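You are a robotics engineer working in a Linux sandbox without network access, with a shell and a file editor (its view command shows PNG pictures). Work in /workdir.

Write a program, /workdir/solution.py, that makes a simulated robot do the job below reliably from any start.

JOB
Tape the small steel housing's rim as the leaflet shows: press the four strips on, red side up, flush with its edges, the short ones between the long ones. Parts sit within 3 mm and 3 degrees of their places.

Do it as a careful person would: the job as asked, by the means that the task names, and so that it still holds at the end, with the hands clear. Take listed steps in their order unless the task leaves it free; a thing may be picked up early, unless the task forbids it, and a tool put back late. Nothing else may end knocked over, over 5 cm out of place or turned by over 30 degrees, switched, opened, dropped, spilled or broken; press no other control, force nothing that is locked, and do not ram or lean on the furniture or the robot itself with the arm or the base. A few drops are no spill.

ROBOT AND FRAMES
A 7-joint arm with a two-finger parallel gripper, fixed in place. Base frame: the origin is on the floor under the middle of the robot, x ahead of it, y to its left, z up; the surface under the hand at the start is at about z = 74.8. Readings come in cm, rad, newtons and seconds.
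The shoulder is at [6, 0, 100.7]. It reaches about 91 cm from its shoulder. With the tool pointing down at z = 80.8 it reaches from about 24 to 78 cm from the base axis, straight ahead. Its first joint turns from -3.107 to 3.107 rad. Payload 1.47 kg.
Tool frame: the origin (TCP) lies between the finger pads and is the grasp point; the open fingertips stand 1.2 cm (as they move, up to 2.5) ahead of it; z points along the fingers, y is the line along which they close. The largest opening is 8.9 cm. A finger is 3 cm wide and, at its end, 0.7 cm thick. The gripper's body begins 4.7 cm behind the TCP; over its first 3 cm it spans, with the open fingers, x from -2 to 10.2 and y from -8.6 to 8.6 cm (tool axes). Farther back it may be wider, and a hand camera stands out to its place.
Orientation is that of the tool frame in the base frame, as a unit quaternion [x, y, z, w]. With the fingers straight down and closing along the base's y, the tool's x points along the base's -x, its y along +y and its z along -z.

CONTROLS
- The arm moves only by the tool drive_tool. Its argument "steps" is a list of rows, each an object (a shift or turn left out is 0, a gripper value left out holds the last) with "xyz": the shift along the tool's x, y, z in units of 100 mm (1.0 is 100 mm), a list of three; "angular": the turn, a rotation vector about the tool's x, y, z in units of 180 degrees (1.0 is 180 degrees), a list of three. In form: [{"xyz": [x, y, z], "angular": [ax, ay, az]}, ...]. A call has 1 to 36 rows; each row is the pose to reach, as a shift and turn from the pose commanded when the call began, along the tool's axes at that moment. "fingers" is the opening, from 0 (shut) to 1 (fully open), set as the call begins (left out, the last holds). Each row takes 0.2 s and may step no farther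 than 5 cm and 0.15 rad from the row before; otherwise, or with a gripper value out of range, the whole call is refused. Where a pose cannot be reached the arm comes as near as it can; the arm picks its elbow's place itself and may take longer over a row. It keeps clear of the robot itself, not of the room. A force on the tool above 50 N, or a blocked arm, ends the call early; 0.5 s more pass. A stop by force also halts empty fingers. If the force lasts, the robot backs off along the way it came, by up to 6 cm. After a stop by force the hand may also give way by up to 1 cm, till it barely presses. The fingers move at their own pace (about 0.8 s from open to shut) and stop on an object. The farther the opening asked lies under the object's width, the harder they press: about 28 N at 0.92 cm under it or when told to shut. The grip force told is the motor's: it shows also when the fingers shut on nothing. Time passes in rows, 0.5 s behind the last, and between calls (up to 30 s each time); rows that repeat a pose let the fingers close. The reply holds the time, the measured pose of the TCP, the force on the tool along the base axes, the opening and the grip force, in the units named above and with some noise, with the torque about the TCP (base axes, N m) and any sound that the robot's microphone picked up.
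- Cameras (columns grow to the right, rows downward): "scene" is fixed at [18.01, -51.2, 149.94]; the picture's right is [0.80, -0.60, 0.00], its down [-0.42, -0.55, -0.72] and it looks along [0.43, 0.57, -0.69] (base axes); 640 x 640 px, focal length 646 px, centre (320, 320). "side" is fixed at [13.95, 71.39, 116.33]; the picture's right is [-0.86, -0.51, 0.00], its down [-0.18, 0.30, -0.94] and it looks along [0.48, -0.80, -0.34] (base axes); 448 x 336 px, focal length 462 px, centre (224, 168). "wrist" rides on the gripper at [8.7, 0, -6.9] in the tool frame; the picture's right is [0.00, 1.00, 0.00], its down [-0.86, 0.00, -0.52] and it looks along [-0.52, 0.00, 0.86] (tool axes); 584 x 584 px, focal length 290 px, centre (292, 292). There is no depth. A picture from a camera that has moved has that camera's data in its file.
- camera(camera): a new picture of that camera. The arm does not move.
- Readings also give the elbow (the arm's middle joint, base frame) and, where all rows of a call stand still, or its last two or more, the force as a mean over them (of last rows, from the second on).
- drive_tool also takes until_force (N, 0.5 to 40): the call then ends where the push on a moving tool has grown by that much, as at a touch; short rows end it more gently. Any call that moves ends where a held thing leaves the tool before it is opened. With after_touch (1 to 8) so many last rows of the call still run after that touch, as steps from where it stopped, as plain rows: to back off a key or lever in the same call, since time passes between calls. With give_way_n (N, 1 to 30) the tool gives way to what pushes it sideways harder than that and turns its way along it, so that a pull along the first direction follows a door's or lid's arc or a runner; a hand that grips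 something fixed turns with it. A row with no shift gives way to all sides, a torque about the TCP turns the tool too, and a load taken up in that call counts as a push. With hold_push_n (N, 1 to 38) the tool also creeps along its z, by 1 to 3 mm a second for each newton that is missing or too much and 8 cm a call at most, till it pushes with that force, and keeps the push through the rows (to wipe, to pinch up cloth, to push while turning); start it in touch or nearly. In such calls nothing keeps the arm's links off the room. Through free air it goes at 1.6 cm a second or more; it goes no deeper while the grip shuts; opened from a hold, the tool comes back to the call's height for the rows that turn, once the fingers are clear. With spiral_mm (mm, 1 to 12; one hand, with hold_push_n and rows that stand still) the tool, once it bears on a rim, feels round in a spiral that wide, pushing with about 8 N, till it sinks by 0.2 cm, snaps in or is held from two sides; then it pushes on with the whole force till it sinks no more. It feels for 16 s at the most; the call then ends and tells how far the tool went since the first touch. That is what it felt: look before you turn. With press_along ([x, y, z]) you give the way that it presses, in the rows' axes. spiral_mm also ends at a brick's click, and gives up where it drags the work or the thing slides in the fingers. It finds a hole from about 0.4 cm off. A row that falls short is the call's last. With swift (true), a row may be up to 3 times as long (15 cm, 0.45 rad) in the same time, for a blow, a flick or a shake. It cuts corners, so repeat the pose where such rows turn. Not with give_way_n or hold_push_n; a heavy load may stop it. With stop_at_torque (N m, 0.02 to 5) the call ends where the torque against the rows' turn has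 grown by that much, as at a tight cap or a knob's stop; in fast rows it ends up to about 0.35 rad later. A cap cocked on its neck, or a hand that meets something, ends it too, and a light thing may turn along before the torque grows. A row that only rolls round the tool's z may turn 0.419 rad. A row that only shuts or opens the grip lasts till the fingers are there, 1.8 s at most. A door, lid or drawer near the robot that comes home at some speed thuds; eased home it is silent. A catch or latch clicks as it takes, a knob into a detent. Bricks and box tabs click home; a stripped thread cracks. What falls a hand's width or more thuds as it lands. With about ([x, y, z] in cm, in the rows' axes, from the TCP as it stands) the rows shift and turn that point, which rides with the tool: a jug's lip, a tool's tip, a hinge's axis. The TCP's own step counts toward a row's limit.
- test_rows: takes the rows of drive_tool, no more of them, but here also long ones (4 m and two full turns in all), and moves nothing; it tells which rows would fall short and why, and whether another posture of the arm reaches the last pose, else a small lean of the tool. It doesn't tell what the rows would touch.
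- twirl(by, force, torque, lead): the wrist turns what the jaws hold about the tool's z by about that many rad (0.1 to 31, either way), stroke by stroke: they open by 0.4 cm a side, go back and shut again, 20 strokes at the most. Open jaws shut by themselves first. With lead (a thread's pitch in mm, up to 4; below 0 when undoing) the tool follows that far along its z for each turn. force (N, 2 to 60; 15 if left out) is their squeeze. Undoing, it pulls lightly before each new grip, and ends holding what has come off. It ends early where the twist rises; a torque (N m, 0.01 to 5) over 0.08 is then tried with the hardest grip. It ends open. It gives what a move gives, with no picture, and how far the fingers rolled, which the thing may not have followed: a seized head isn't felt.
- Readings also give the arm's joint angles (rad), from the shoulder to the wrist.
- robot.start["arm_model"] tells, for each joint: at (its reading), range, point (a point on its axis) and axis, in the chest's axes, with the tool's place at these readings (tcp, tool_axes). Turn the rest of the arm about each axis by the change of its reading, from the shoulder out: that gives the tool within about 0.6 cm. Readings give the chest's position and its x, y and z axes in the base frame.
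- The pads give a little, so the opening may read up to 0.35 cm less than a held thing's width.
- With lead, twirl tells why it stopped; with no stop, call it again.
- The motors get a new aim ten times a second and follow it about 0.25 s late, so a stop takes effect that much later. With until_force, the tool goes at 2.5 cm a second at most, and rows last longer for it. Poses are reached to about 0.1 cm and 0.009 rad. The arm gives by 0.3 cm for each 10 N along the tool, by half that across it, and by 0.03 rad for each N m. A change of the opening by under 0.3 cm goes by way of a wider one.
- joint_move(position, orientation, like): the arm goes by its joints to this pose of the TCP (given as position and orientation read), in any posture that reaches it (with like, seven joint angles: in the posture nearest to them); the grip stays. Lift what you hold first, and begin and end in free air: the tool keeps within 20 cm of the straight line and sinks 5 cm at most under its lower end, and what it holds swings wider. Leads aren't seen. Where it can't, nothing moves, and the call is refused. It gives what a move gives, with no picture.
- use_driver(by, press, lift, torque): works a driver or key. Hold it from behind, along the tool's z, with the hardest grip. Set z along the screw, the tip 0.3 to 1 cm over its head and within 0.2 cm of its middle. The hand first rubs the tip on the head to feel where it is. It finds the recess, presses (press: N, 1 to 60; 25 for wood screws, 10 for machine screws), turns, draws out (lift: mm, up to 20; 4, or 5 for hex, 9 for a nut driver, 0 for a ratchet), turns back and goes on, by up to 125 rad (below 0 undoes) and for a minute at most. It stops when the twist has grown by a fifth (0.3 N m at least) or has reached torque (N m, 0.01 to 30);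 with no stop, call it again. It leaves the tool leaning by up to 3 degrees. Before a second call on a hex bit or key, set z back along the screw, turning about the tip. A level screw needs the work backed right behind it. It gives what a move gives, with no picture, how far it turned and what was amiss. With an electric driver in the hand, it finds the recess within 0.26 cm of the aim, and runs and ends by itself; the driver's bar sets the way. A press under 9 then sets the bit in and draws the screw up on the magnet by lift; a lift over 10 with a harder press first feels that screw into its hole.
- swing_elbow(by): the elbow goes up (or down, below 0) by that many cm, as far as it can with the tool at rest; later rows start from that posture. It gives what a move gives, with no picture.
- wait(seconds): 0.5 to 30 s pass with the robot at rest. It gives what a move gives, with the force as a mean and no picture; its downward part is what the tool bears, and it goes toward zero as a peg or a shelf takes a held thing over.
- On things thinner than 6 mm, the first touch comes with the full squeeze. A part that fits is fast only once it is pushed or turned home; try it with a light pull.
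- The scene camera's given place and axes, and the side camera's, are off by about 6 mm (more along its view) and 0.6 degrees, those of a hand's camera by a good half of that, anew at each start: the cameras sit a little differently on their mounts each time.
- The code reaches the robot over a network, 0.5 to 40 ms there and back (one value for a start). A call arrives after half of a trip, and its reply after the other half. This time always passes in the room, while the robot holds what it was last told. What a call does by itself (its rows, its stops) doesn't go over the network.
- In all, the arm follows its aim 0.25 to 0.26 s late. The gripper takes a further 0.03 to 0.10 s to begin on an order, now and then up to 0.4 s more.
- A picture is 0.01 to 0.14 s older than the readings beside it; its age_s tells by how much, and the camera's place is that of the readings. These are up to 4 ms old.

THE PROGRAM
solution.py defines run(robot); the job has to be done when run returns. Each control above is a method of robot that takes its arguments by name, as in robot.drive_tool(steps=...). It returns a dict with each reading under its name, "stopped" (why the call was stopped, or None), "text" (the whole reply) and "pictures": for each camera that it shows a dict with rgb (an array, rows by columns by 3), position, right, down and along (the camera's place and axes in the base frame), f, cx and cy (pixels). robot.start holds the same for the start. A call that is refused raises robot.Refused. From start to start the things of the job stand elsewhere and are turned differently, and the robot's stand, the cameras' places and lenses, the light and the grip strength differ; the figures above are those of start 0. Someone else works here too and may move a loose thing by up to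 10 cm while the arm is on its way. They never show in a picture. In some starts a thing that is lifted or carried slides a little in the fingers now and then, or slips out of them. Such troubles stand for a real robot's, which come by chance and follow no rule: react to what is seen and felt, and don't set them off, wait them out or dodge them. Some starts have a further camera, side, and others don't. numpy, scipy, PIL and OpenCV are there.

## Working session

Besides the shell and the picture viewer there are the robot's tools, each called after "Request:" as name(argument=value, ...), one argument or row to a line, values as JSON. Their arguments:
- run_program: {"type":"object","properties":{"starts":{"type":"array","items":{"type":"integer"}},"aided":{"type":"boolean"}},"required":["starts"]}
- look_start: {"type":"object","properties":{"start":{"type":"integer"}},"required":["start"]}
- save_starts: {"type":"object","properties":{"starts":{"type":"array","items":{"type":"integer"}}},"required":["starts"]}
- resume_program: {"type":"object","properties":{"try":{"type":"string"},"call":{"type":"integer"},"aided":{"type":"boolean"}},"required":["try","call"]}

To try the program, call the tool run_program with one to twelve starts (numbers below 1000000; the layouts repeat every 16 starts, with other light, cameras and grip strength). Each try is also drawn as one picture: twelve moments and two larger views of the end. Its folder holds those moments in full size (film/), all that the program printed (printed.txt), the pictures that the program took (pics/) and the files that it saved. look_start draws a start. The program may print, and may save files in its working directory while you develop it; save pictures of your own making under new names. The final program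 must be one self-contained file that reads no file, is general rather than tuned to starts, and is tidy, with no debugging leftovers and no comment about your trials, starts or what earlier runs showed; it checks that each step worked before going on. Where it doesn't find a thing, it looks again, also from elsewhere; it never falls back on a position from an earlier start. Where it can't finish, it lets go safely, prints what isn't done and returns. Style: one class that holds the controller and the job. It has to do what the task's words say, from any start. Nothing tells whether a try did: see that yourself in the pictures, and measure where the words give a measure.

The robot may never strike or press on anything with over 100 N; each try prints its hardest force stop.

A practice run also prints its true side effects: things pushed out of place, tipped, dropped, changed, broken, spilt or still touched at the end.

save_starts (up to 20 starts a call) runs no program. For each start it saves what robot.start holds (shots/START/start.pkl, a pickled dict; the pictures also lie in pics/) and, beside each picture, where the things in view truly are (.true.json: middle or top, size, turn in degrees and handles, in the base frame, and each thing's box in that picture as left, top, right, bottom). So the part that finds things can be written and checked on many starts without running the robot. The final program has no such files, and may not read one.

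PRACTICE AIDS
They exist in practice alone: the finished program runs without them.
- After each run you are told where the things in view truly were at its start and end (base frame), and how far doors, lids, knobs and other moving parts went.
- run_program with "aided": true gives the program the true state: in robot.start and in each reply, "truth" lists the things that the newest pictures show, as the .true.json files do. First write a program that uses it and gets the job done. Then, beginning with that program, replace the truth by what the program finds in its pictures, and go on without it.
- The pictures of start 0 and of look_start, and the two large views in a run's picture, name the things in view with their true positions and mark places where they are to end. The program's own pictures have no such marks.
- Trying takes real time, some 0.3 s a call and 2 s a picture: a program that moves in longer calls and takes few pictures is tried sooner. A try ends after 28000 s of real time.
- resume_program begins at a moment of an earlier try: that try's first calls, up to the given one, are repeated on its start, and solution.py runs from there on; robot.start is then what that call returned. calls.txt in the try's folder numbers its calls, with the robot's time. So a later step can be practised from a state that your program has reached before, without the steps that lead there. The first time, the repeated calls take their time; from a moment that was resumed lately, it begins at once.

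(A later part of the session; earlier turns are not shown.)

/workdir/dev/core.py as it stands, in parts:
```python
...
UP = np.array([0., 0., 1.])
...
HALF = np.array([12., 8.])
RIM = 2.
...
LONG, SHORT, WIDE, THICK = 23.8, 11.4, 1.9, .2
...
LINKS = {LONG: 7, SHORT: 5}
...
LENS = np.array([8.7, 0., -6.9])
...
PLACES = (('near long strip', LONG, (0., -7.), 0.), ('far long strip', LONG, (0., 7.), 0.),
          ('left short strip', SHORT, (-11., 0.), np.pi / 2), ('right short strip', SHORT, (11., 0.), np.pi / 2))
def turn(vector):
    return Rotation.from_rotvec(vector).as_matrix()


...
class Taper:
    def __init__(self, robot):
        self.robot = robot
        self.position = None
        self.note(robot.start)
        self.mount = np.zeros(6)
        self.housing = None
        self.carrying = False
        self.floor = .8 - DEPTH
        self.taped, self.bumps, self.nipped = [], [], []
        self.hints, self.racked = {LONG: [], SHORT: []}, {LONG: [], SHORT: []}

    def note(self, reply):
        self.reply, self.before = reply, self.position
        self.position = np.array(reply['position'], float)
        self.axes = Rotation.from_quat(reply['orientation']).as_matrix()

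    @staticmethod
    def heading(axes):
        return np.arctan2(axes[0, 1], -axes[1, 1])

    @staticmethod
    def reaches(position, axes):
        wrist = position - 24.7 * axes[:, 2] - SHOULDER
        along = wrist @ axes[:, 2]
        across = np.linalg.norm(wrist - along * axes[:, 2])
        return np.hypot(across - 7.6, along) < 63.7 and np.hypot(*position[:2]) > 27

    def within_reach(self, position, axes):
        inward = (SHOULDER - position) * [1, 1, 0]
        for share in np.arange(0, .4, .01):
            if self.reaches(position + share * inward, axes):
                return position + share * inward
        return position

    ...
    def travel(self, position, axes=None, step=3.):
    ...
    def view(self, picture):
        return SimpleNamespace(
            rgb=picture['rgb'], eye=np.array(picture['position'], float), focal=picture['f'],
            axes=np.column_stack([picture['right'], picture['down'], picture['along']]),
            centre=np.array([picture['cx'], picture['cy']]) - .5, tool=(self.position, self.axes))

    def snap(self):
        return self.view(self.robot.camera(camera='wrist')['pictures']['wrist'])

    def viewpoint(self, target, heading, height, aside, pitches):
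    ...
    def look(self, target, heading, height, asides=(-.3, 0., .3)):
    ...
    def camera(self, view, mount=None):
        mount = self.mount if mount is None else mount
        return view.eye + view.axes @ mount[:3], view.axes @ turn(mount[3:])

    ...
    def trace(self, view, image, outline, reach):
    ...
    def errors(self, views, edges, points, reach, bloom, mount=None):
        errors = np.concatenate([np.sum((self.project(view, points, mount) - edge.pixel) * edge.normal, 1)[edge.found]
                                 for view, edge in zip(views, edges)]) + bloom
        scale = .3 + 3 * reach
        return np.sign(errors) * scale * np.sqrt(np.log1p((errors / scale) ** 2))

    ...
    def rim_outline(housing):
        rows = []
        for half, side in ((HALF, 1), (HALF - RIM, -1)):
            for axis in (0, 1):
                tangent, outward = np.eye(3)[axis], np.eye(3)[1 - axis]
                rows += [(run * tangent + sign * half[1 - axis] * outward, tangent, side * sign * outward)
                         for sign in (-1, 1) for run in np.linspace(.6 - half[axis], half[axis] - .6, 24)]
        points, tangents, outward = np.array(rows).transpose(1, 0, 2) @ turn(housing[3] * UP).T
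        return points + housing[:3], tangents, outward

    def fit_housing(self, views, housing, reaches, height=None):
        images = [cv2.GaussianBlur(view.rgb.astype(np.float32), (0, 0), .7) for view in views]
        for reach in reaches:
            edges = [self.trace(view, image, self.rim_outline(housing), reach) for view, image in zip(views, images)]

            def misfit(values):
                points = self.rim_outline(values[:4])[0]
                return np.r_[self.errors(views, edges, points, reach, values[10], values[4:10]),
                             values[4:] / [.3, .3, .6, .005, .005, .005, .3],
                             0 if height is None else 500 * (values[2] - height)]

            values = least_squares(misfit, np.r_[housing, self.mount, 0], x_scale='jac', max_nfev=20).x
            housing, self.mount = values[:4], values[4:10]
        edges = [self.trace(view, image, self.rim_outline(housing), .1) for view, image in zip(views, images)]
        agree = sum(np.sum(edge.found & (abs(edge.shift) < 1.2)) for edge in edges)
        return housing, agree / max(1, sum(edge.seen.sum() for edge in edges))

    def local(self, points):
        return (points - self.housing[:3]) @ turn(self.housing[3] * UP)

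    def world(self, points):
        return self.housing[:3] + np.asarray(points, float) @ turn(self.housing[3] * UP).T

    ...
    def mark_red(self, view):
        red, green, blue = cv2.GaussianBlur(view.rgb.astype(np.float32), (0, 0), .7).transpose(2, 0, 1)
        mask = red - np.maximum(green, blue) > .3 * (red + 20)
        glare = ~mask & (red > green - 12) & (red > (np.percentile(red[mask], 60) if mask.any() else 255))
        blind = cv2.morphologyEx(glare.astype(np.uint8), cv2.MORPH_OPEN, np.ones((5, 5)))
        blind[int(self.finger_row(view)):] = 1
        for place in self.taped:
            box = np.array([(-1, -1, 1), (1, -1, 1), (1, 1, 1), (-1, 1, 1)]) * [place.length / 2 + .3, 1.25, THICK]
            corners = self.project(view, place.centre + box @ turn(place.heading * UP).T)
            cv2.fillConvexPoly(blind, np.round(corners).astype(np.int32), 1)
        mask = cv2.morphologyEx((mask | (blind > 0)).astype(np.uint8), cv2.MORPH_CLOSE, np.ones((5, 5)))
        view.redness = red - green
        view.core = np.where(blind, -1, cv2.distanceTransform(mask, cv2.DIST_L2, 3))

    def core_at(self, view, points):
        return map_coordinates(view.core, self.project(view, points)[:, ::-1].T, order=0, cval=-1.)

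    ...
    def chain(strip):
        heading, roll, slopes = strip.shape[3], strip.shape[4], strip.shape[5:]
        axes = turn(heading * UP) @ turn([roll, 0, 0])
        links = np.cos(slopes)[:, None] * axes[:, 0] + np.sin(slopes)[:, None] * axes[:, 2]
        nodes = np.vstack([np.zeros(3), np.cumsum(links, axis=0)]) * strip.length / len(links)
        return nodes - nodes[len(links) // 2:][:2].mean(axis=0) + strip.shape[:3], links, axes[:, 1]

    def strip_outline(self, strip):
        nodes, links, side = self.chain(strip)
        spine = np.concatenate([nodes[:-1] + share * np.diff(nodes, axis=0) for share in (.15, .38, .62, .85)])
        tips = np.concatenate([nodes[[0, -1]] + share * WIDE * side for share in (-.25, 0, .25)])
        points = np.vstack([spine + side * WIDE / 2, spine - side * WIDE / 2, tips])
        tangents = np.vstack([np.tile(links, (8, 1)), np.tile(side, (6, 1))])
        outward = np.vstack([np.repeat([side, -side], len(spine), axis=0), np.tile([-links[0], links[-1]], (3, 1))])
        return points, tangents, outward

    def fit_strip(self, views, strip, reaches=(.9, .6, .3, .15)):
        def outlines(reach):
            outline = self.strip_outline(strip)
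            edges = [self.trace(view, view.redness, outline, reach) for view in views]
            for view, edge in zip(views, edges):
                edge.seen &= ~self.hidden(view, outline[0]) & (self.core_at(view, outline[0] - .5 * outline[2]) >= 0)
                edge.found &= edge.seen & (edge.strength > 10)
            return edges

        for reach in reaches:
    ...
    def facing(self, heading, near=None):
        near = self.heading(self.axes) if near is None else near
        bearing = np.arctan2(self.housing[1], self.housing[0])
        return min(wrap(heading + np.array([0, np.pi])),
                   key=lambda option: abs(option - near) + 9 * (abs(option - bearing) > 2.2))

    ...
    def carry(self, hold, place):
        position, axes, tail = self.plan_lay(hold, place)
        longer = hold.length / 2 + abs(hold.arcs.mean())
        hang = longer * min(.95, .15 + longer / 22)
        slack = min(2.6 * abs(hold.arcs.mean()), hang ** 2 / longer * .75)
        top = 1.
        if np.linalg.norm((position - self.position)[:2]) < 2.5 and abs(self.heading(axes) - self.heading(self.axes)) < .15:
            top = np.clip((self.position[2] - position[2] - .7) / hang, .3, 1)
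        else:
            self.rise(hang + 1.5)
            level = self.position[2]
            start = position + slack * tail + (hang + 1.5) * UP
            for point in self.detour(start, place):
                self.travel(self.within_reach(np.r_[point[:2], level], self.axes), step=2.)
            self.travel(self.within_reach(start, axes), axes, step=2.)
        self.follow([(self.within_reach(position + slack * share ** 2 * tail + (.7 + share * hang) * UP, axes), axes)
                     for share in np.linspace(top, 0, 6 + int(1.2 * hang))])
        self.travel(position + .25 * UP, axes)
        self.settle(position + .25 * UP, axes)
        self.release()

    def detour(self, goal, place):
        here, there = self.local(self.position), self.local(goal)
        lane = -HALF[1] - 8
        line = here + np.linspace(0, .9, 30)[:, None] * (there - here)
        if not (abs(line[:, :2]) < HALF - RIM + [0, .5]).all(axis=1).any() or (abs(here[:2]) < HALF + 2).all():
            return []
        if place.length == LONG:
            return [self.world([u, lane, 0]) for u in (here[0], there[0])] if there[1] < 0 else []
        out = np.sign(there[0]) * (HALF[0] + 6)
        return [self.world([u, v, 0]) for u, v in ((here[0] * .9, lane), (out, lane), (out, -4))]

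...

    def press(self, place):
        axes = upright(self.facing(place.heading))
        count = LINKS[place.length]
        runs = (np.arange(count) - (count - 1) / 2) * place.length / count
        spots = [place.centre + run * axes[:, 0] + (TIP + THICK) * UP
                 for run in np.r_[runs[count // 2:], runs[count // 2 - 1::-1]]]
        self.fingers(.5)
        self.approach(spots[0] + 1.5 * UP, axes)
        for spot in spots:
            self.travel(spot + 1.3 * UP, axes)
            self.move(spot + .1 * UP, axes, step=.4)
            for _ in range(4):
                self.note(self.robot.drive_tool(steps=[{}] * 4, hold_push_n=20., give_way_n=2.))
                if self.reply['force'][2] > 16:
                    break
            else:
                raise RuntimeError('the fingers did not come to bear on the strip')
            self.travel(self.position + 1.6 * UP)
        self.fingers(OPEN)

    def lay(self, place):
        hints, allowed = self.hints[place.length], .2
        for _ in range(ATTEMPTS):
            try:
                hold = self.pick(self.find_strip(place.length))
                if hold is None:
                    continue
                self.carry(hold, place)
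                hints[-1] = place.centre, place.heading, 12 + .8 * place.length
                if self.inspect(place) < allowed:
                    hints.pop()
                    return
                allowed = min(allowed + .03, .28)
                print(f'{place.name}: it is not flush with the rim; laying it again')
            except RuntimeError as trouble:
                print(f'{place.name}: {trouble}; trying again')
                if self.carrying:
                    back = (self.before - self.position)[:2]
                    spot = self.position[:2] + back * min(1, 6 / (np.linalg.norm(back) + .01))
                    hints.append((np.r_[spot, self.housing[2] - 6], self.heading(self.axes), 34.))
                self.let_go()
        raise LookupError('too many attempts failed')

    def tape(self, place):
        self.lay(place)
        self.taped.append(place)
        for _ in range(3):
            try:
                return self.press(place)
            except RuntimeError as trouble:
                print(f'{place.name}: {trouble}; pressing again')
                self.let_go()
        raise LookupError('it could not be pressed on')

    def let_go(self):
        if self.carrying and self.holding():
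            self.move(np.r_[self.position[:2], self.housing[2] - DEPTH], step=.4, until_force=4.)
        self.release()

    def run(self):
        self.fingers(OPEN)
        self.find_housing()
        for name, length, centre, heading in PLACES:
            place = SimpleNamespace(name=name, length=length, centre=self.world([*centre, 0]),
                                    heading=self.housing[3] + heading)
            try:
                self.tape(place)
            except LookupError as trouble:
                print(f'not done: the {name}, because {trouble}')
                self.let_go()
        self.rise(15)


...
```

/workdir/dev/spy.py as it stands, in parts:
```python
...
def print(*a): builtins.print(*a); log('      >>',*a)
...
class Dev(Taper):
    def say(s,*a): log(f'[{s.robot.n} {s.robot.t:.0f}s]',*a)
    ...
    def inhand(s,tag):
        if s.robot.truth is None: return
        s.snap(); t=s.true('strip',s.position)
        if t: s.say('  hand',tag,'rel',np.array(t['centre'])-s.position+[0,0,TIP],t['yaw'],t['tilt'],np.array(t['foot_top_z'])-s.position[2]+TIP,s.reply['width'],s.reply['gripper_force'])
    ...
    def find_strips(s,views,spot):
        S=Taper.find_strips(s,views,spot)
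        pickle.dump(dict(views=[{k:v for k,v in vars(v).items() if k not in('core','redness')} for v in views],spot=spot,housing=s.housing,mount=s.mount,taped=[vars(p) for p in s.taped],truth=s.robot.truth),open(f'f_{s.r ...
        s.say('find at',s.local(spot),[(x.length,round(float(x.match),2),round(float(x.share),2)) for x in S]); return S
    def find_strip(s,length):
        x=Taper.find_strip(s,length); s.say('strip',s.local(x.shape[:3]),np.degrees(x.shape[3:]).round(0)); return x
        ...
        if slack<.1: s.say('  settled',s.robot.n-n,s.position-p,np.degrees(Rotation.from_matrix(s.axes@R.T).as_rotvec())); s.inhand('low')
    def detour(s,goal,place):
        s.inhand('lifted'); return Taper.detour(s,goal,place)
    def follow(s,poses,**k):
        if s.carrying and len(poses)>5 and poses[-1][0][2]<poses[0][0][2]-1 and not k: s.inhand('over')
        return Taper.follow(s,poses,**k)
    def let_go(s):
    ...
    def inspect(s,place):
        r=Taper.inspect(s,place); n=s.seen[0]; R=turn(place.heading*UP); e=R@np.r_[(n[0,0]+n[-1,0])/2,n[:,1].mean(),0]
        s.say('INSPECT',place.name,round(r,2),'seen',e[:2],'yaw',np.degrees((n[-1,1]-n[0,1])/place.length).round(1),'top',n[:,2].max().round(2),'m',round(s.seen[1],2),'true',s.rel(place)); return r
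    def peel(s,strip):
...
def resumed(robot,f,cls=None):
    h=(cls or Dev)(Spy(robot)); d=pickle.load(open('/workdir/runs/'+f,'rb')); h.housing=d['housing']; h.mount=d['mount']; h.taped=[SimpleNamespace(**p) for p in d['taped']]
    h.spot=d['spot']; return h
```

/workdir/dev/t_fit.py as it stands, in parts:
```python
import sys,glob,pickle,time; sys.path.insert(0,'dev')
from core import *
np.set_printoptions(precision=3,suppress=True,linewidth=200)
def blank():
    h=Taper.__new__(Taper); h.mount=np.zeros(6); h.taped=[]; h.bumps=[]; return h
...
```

View /tmp/a.png

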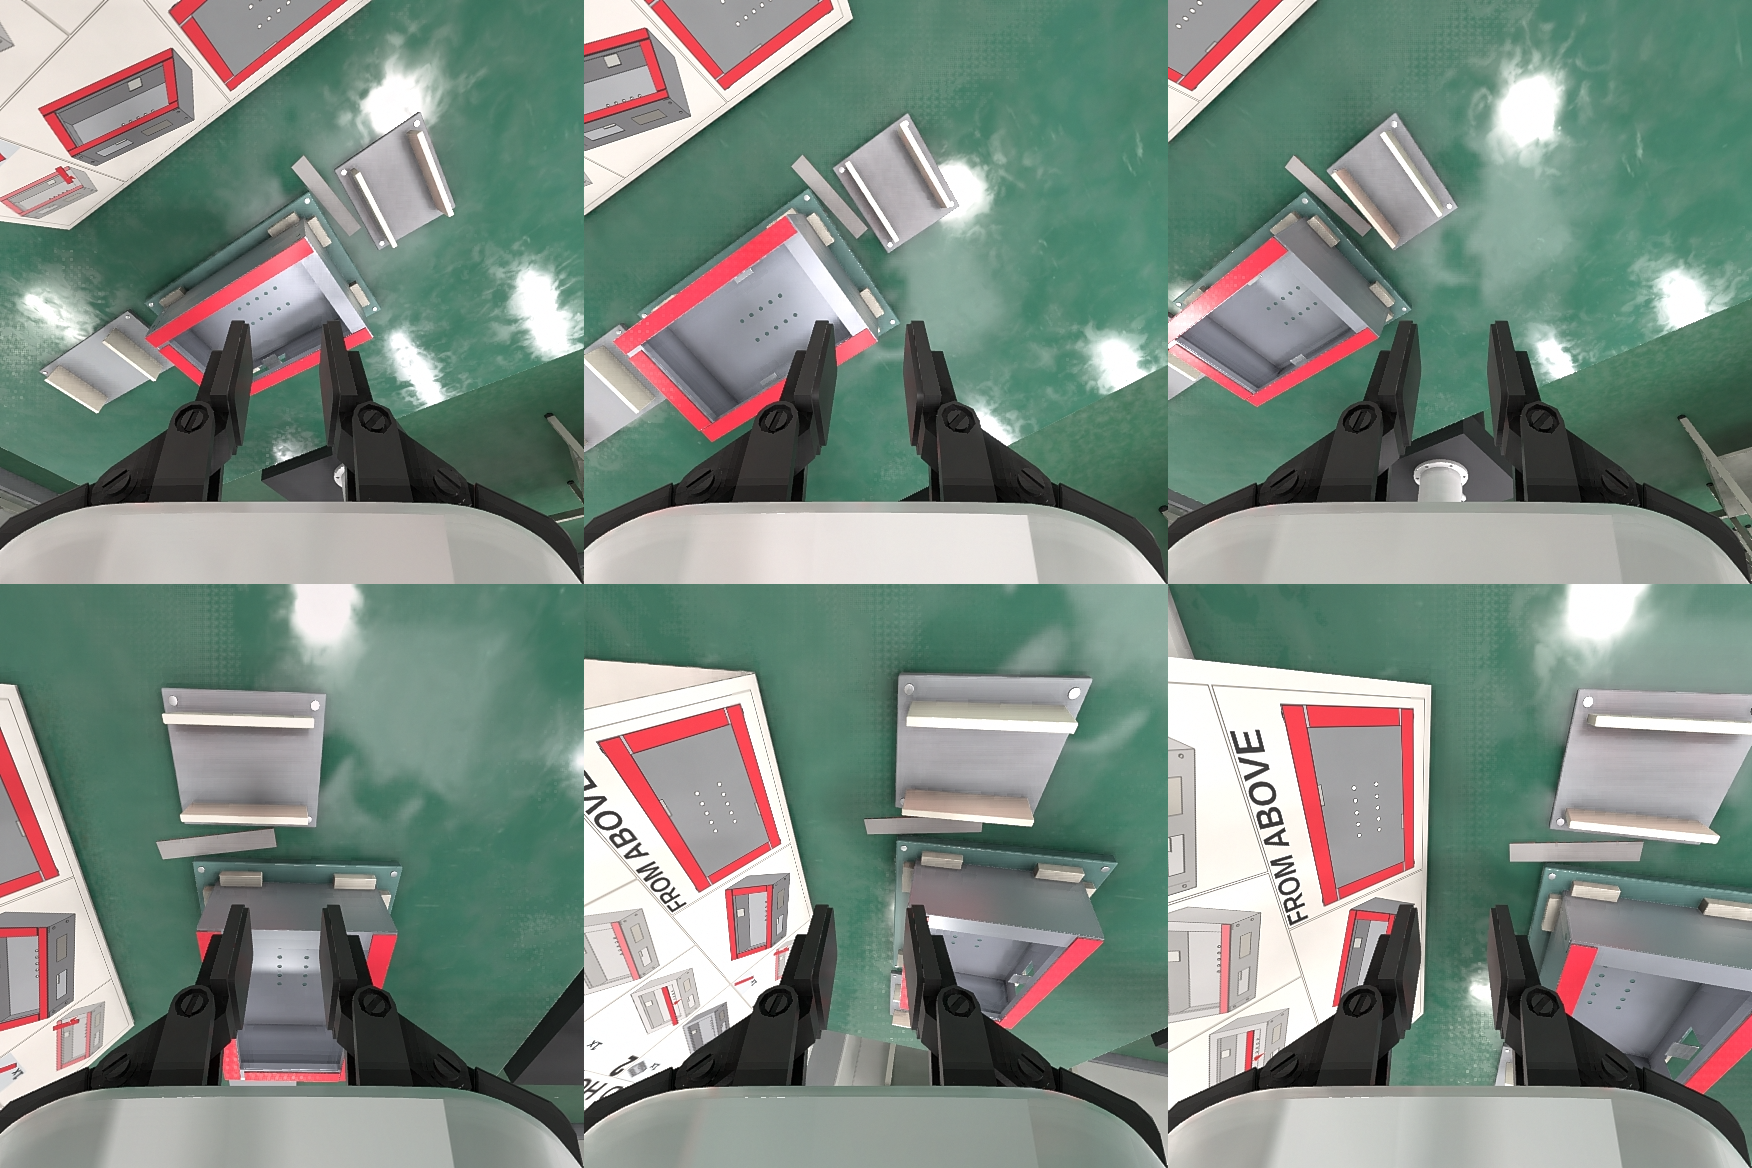

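```bash
cd /workdir; cp dev/core.py dev/core_v2.py; python - <<'EOF'
s=open('dev/core.py').read()
def rep(a,b,n=1):
    global s
    assert s.count(a)==n,(s.count(a),a)
    s=s.replace(a,b)
rep("""        return self.view(self.robot.camera(camera='wrist')['pictures']['wrist'])
""","""        view = self.view(self.robot.camera(camera='wrist')['pictures']['wrist'])
        view.eye = self.position + self.axes @ LENS
        return view
""")
rep("""    @staticmethod
    def rim_outline(housing):
        rows = []""","""    @staticmethod
    def rim_outline():
        rows = []""")
rep("""        points, tangents, outward = np.array(rows).transpose(1, 0, 2) @ turn(housing[3] * UP).T
        return points + housing[:3], tangents, outward
""","""        return np.array(rows).transpose(1, 0, 2)

    @staticmethod
    def placed(outline, housing):
        points, tangents, outward = outline @ turn(housing[3] * UP).T
        return points + housing[:3], tangents, outward
""")
rep("""        images = [cv2.GaussianBlur(view.rgb.astype(np.float32), (0, 0), .7) for view in views]
        for reach in reaches:
            edges = [self.trace(view, image, self.rim_outline(housing), reach) for view, image in zip(views, images)]

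            def misfit(values):
                points = self.rim_outline(values[:4])[0]
""","""        rim = self.rim_outline()
        for reach in reaches:
            edges = [self.trace(view, view.colour, self.placed(rim, housing), reach) for view in views]

            def misfit(values):
                points = self.placed(rim, values[:4])[0]
""")
rep("""        edges = [self.trace(view, image, self.rim_outline(housing), .1) for view, image in zip(views, images)]
""","""        edges = [self.trace(view, view.colour, self.placed(rim, housing), .1) for view in views]
""")
rep("""            rgb=picture['rgb'], eye=""","""            rgb=picture['rgb'], colour=cv2.GaussianBlur(picture['rgb'].astype(np.float32), (0, 0), .7),
            eye=""")
rep("""cv2.GaussianBlur(view.rgb.astype(np.float32), (0, 0), .7).transpose(2, 0, 1)""","view.colour.transpose(2, 0, 1)")
rep("""    def local(self, points):
""","""    def track_housing(self, views, place):
        rim = self.rim_outline()
        for other in self.taped + [place]:
            apart = abs((self.world(rim[0]) - other.centre) @ turn(other.heading * UP))[:, :2]
            rim = rim[:, (apart > [other.length / 2 + .6, 1.8]).any(axis=1)]
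        marks = [(other.outline, [view.redness for view in views]) for other in self.taped]
        marks += [(rim, [view.colour for view in views])] * (rim.shape[1] > 0)
        for reach in (.5, .25, .12):
            edges = [[self.trace(view, image, self.placed(outline, self.housing), reach)
                      for view, image in zip(views, images)] for outline, images in marks]

            def misfit(change):
                return np.concatenate([self.errors(views, traced, self.placed(outline, self.housing + change)[0], reach, 0)
                                       for traced, (outline, _) in zip(edges, marks)] + [change / [.2, .2, 1e-4, .02]])

            self.housing = self.housing + least_squares(misfit, np.zeros(4), x_scale='jac', max_nfev=12).x
        self.mark_out()

    def mark_out(self):
        for place in self.places:
            place.centre, place.heading = self.world([*place.spot, 0]), self.housing[3] + place.angle

    def local(self, points):
""")
rep("""        self.taped, self.bumps, self.nipped = [], [], []
""","""        self.places = [SimpleNamespace(name=name, length=length, spot=spot, angle=angle)
                       for name, length, spot, angle in PLACES]
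        self.taped, self.bumps, self.nipped = [], [], []
""")
rep("""                edge.found &= edge.seen & (edge.strength > 10)
""","""                edge.found &= edge.seen & (edge.strength > 10)
                edge.seen &= edge.found | (self.core_at(view, outline[0] + .3 * outline[2]) >= 0)
""")
rep("""        return points, tangents, outward

    def fit_strip""","""        return np.array([points, tangents, outward])

    def fit_strip""")
rep("""        hang = longer * min(.95, .15 + longer / 22)
""","""        hang = longer * np.interp(longer, (5.7, 10., 17.6), (.15, .6, .95))
""")
rep("""            for point in self.detour(start, place):
                self.travel(self.within_reach(np.r_[point[:2], level], self.axes), step=2.)
""","""            for point, turned in self.route(start, place):
                pose = axes if turned else self.axes
                self.travel(self.within_reach(np.r_[self.world([*point, 0])[:2], level], pose), pose, step=2.)
""")
a=s.index("    def detour("); b=s.index("    def press(")
s=s[:a]+'''    def route(self, goal, place):
        here, there = self.local(self.position)[:2], self.local(goal)[:2]
        lane = -HALF[1] - 8
        if (abs(here) < HALF + 2).all():
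            return []
        if place.length == LONG:
            line = here + np.linspace(0, .9, 30)[:, None] * (there - here)
            crossing = there[1] < 0 and (abs(line) < HALF - RIM + [0, .5]).all(axis=1).any()
            return [((here[0], lane), False), ((there[0], lane), True)] if crossing else []
        if here[1] > -HALF[1] and here[0] * np.sign(there[0]) > HALF[0]:
            return [((here[0], there[1]), False), (there, False)]
        if here[1] > HALF[1] and abs(here[0]) < HALF[0] + 2:
            return [((there[0], here[1]), True)]
        return [((here[0], lane), False), ((there[0], lane), True)]

    def inspect(self, place):
        views = self.look(place.centre, self.facing(place.heading), 8 + .85 * place.length, (-.2, .2))
        for view in views:
            self.mark_red(view)
        self.track_housing(views, place)
        guess = SimpleNamespace(length=place.length, shape=np.r_[
            place.centre + THICK * UP, place.heading, np.zeros(LINKS[place.length] + 1)])
        strip = self.fit_strip(views, guess, (.6, .4, .25, .15))
        outline = self.strip_outline(strip)
        place.outline = (outline - np.outer([1, 0, 0], self.housing[:3])[:, None]) @ turn(self.housing[3] * UP)
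        nodes = (self.chain(strip)[0] - place.centre) @ turn(place.heading * UP)
        self.seen = nodes, strip.match
        if strip.match < .7:
            return np.inf, np.inf
        return np.hypot(abs(nodes[:, 1]).max(), (nodes[0, 0] + nodes[-1, 0]) / 2), nodes[:, 2].max() - THICK

'''+s[b:]
rep("if self.inspect(place) < allowed:","if self.inspect(place)[0] < allowed:")
a=s.index("    def tape("); b=s.index("    def let_go(")
s=s[:a]+'''    def tape(self, place):
        self.lay(place)
        try:
            for _ in range(3):
                try:
                    self.press(place)
                    if self.inspect(place)[1] < .25:
                        return
                    print(f'{place.name}: it does not lie flat; pressing again')
                except RuntimeError as trouble:
                    print(f'{place.name}: {trouble}; pressing again')
                    self.let_go()
            raise LookupError('it could not be pressed on')
        finally:
            self.taped.append(place)

'''+s[b:]
rep("""        for name, length, centre, heading in PLACES:
            place = SimpleNamespace(name=name, length=length, centre=self.world([*centre, 0]),
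                                    heading=self.housing[3] + heading)
            try:""","""        self.mark_out()
        for place in self.places:
            try:""")
rep("the {name}, because","the {place.name}, because")
open('dev/core.py','w').write(s)

s=open('dev/spy.py').read()
rep("""    def detour(s,goal,place):
        s.inhand('lifted'); return Taper.detour(s,goal,place)
""","")
rep("""        if s.carrying and len(poses)>5 and poses[-1][0][2]<poses[0][0][2]-1 and not k: s.inhand('over')
""","")
rep("not in('core','redness')","not in('core','redness','colour')")
rep("round(r,2),'seen'","np.round(r,2),'H',s.housing[:2],np.degrees(s.housing[3]).round(2),'seen'")
rep("""h.taped=[SimpleNamespace(**p) for p in d['taped']]
""","""h.mark_out(); h.taped=h.places[:len(d['taped'])]
    for p,q in zip(h.taped,d['taped']): p.outline=q.get('outline')
""")
rep("""        r=Taper.inspect(s,place); n""","""        r=Taper.inspect(s,place); s.dump('i',s.lastviews,place.centre); n""")
rep("""        pickle.dump(dict(views""","""        s.dump('f',views,spot)
        s.say('find at',s.local(spot),[(x.length,round(float(x.match),2),round(float(x.share),2)) for x in S]); return S
    def dump(s,tag,views,spot):
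        pickle.dump(dict(views""")
rep("""open(f'f_{s.robot.n:03d}.pkl','wb'))
        s.say('find at',s.local(spot),[(x.length,round(float(x.match),2),round(float(x.share),2)) for x in S]); return S
""","""open(f'{tag}_{s.robot.n:03d}.pkl','wb'))
""")
open('dev/spy.py','w').write(s)
EOF
cat dev/t_find.py; cat dev/core.py dev/spy.py > solution.py; python -c "import solution"; df -h /workdir | tail -1; du -sh runs
```

```text
import sys; sys.path.insert(0,'dev')
from t_fit import *
from t_strip import overlay
def load(f):
    d=pickle.load(open(f,'rb')); h=blank(); h.housing=d['housing']; h.mount=d['mount']; h.taped=[SimpleNamespace(**p) for p in d['taped']]; h.bumps=[]
    return d,h,[SimpleNamespace(**v) for v in d['views']]
if __name__=='__main__':
  for f in sys.argv[1:]:
    d,h,vs=load(f); t=time.time(); S=h.find_strips(vs,d['spot'])
    print(f,h.local(d['spot']),round(time.time()-t,1))
    for s in S: print('   ',s.length,round(s.match,2),round(s.share,2),*np.array(s.ends)*1,h.local(s.shape[:3]),np.degrees(s.shape[3:]).round(0))
    overlay(h,vs,S,'/tmp/o_'+f.split('/')[-1][:-4]+'.png')
/dev/vda        252G  4.0G   78G   5% /
2.4G	runs
```

Request:
run_program(
  starts=[2],
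  aided=true,
)

```text
start 2: the program ran to its end; ended at 2153 s after 1572 calls; force stops 3, the hardest at 55 N; side effects: none; picture: runs/048_start2/film.png
truly, at the start (base frame, cm): long foam tape strip middle [63.9, 20.1, 77.7], turned -90.0 degrees; long foam tape strip middle [69.9, 18.5, 77.7], turned -90.0 degrees; short foam tape strip middle [63.8, -32.5, 78.1], turned -91.0 degrees; short foam tape strip middle [69.8, -32.9, 78.1], turned -88.0 degrees; small steel housing middle [62.3, -9.7, 78.7], turned -90.0 degrees
truly, at the end (base frame, cm): long foam tape strip middle [54.5, -8.0, 83.0], turned -85.0 degrees; long foam tape strip middle [68.4, -6.8, 82.9], turned -85.0 degrees; short foam tape strip middle [60.1, 3.5, 83.5], turned -175.0 degrees; short foam tape strip middle [60.1, 2.3, 83.7], turned -173.0 degrees; small steel housing middle [61.4, -7.3, 79.4], turned -85.0 degrees; taping leaflet middle [89.7, -11.1, 87.3], turned -87.0 degrees
rim; laying it again
left short strip: it is not flush with the rim; laying it again
left short strip: it is not flush with the rim; laying it again
left short strip: it is not flush with the rim; laying it again
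left short strip: it is not flush with the rim; laying it again
left short strip: the hand did not get to where it was sent; trying again
left short strip: the hand did not get to where it was sent; trying again
left short strip: the hand did not get to where it was sent; trying again
left short strip: the hand did not get to where it was sent; trying again
left short strip: the hand did not get to where it was sent; trying again
left short strip: the hand did not get to where it was sent; trying again
left short strip: the hand did not get to where it was sent; trying again
left short strip: the hand did not get to where it was sent; trying again
not done: the left short strip, because too many attempts failed
right short strip: the hand did not get to where it was sent; trying again
right short strip: the hand did not get to where it was sent; trying again
right short strip: the hand did not get to where it was sent; trying again
right short strip: the hand did not get to where it was sent; trying again
right short strip: the hand did not get to where it was sent; trying again
right short strip: the hand did not get to where it was sent; trying again
right short strip: the hand did not get to where it was sent; trying again
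right short strip: the hand did not get to where it was sent; trying again
right short strip: the hand did not get to where it was sent; trying again
right short strip: the hand did not get to where it was sent; trying again
right short strip: the hand did not get to where it was sent; trying again
right short strip: the hand did not get to where it was sent; trying again
right short strip: the hand did not get to where it was sent; trying again
right short strip: the hand did not get to where it was sent; trying again
right short strip: the hand did not get to where it was sent; trying again
right short strip: the hand did not get to where it was sent; trying again
right short strip: the hand did not get to where it was sent; trying again
right short strip: the hand did not get to where it was sent; trying again
right short strip: the hand did not get to where it was sent; trying again
right short strip: the hand did not get to where it was sent; trying again
not done: the right short strip, because too many attempts failed
```

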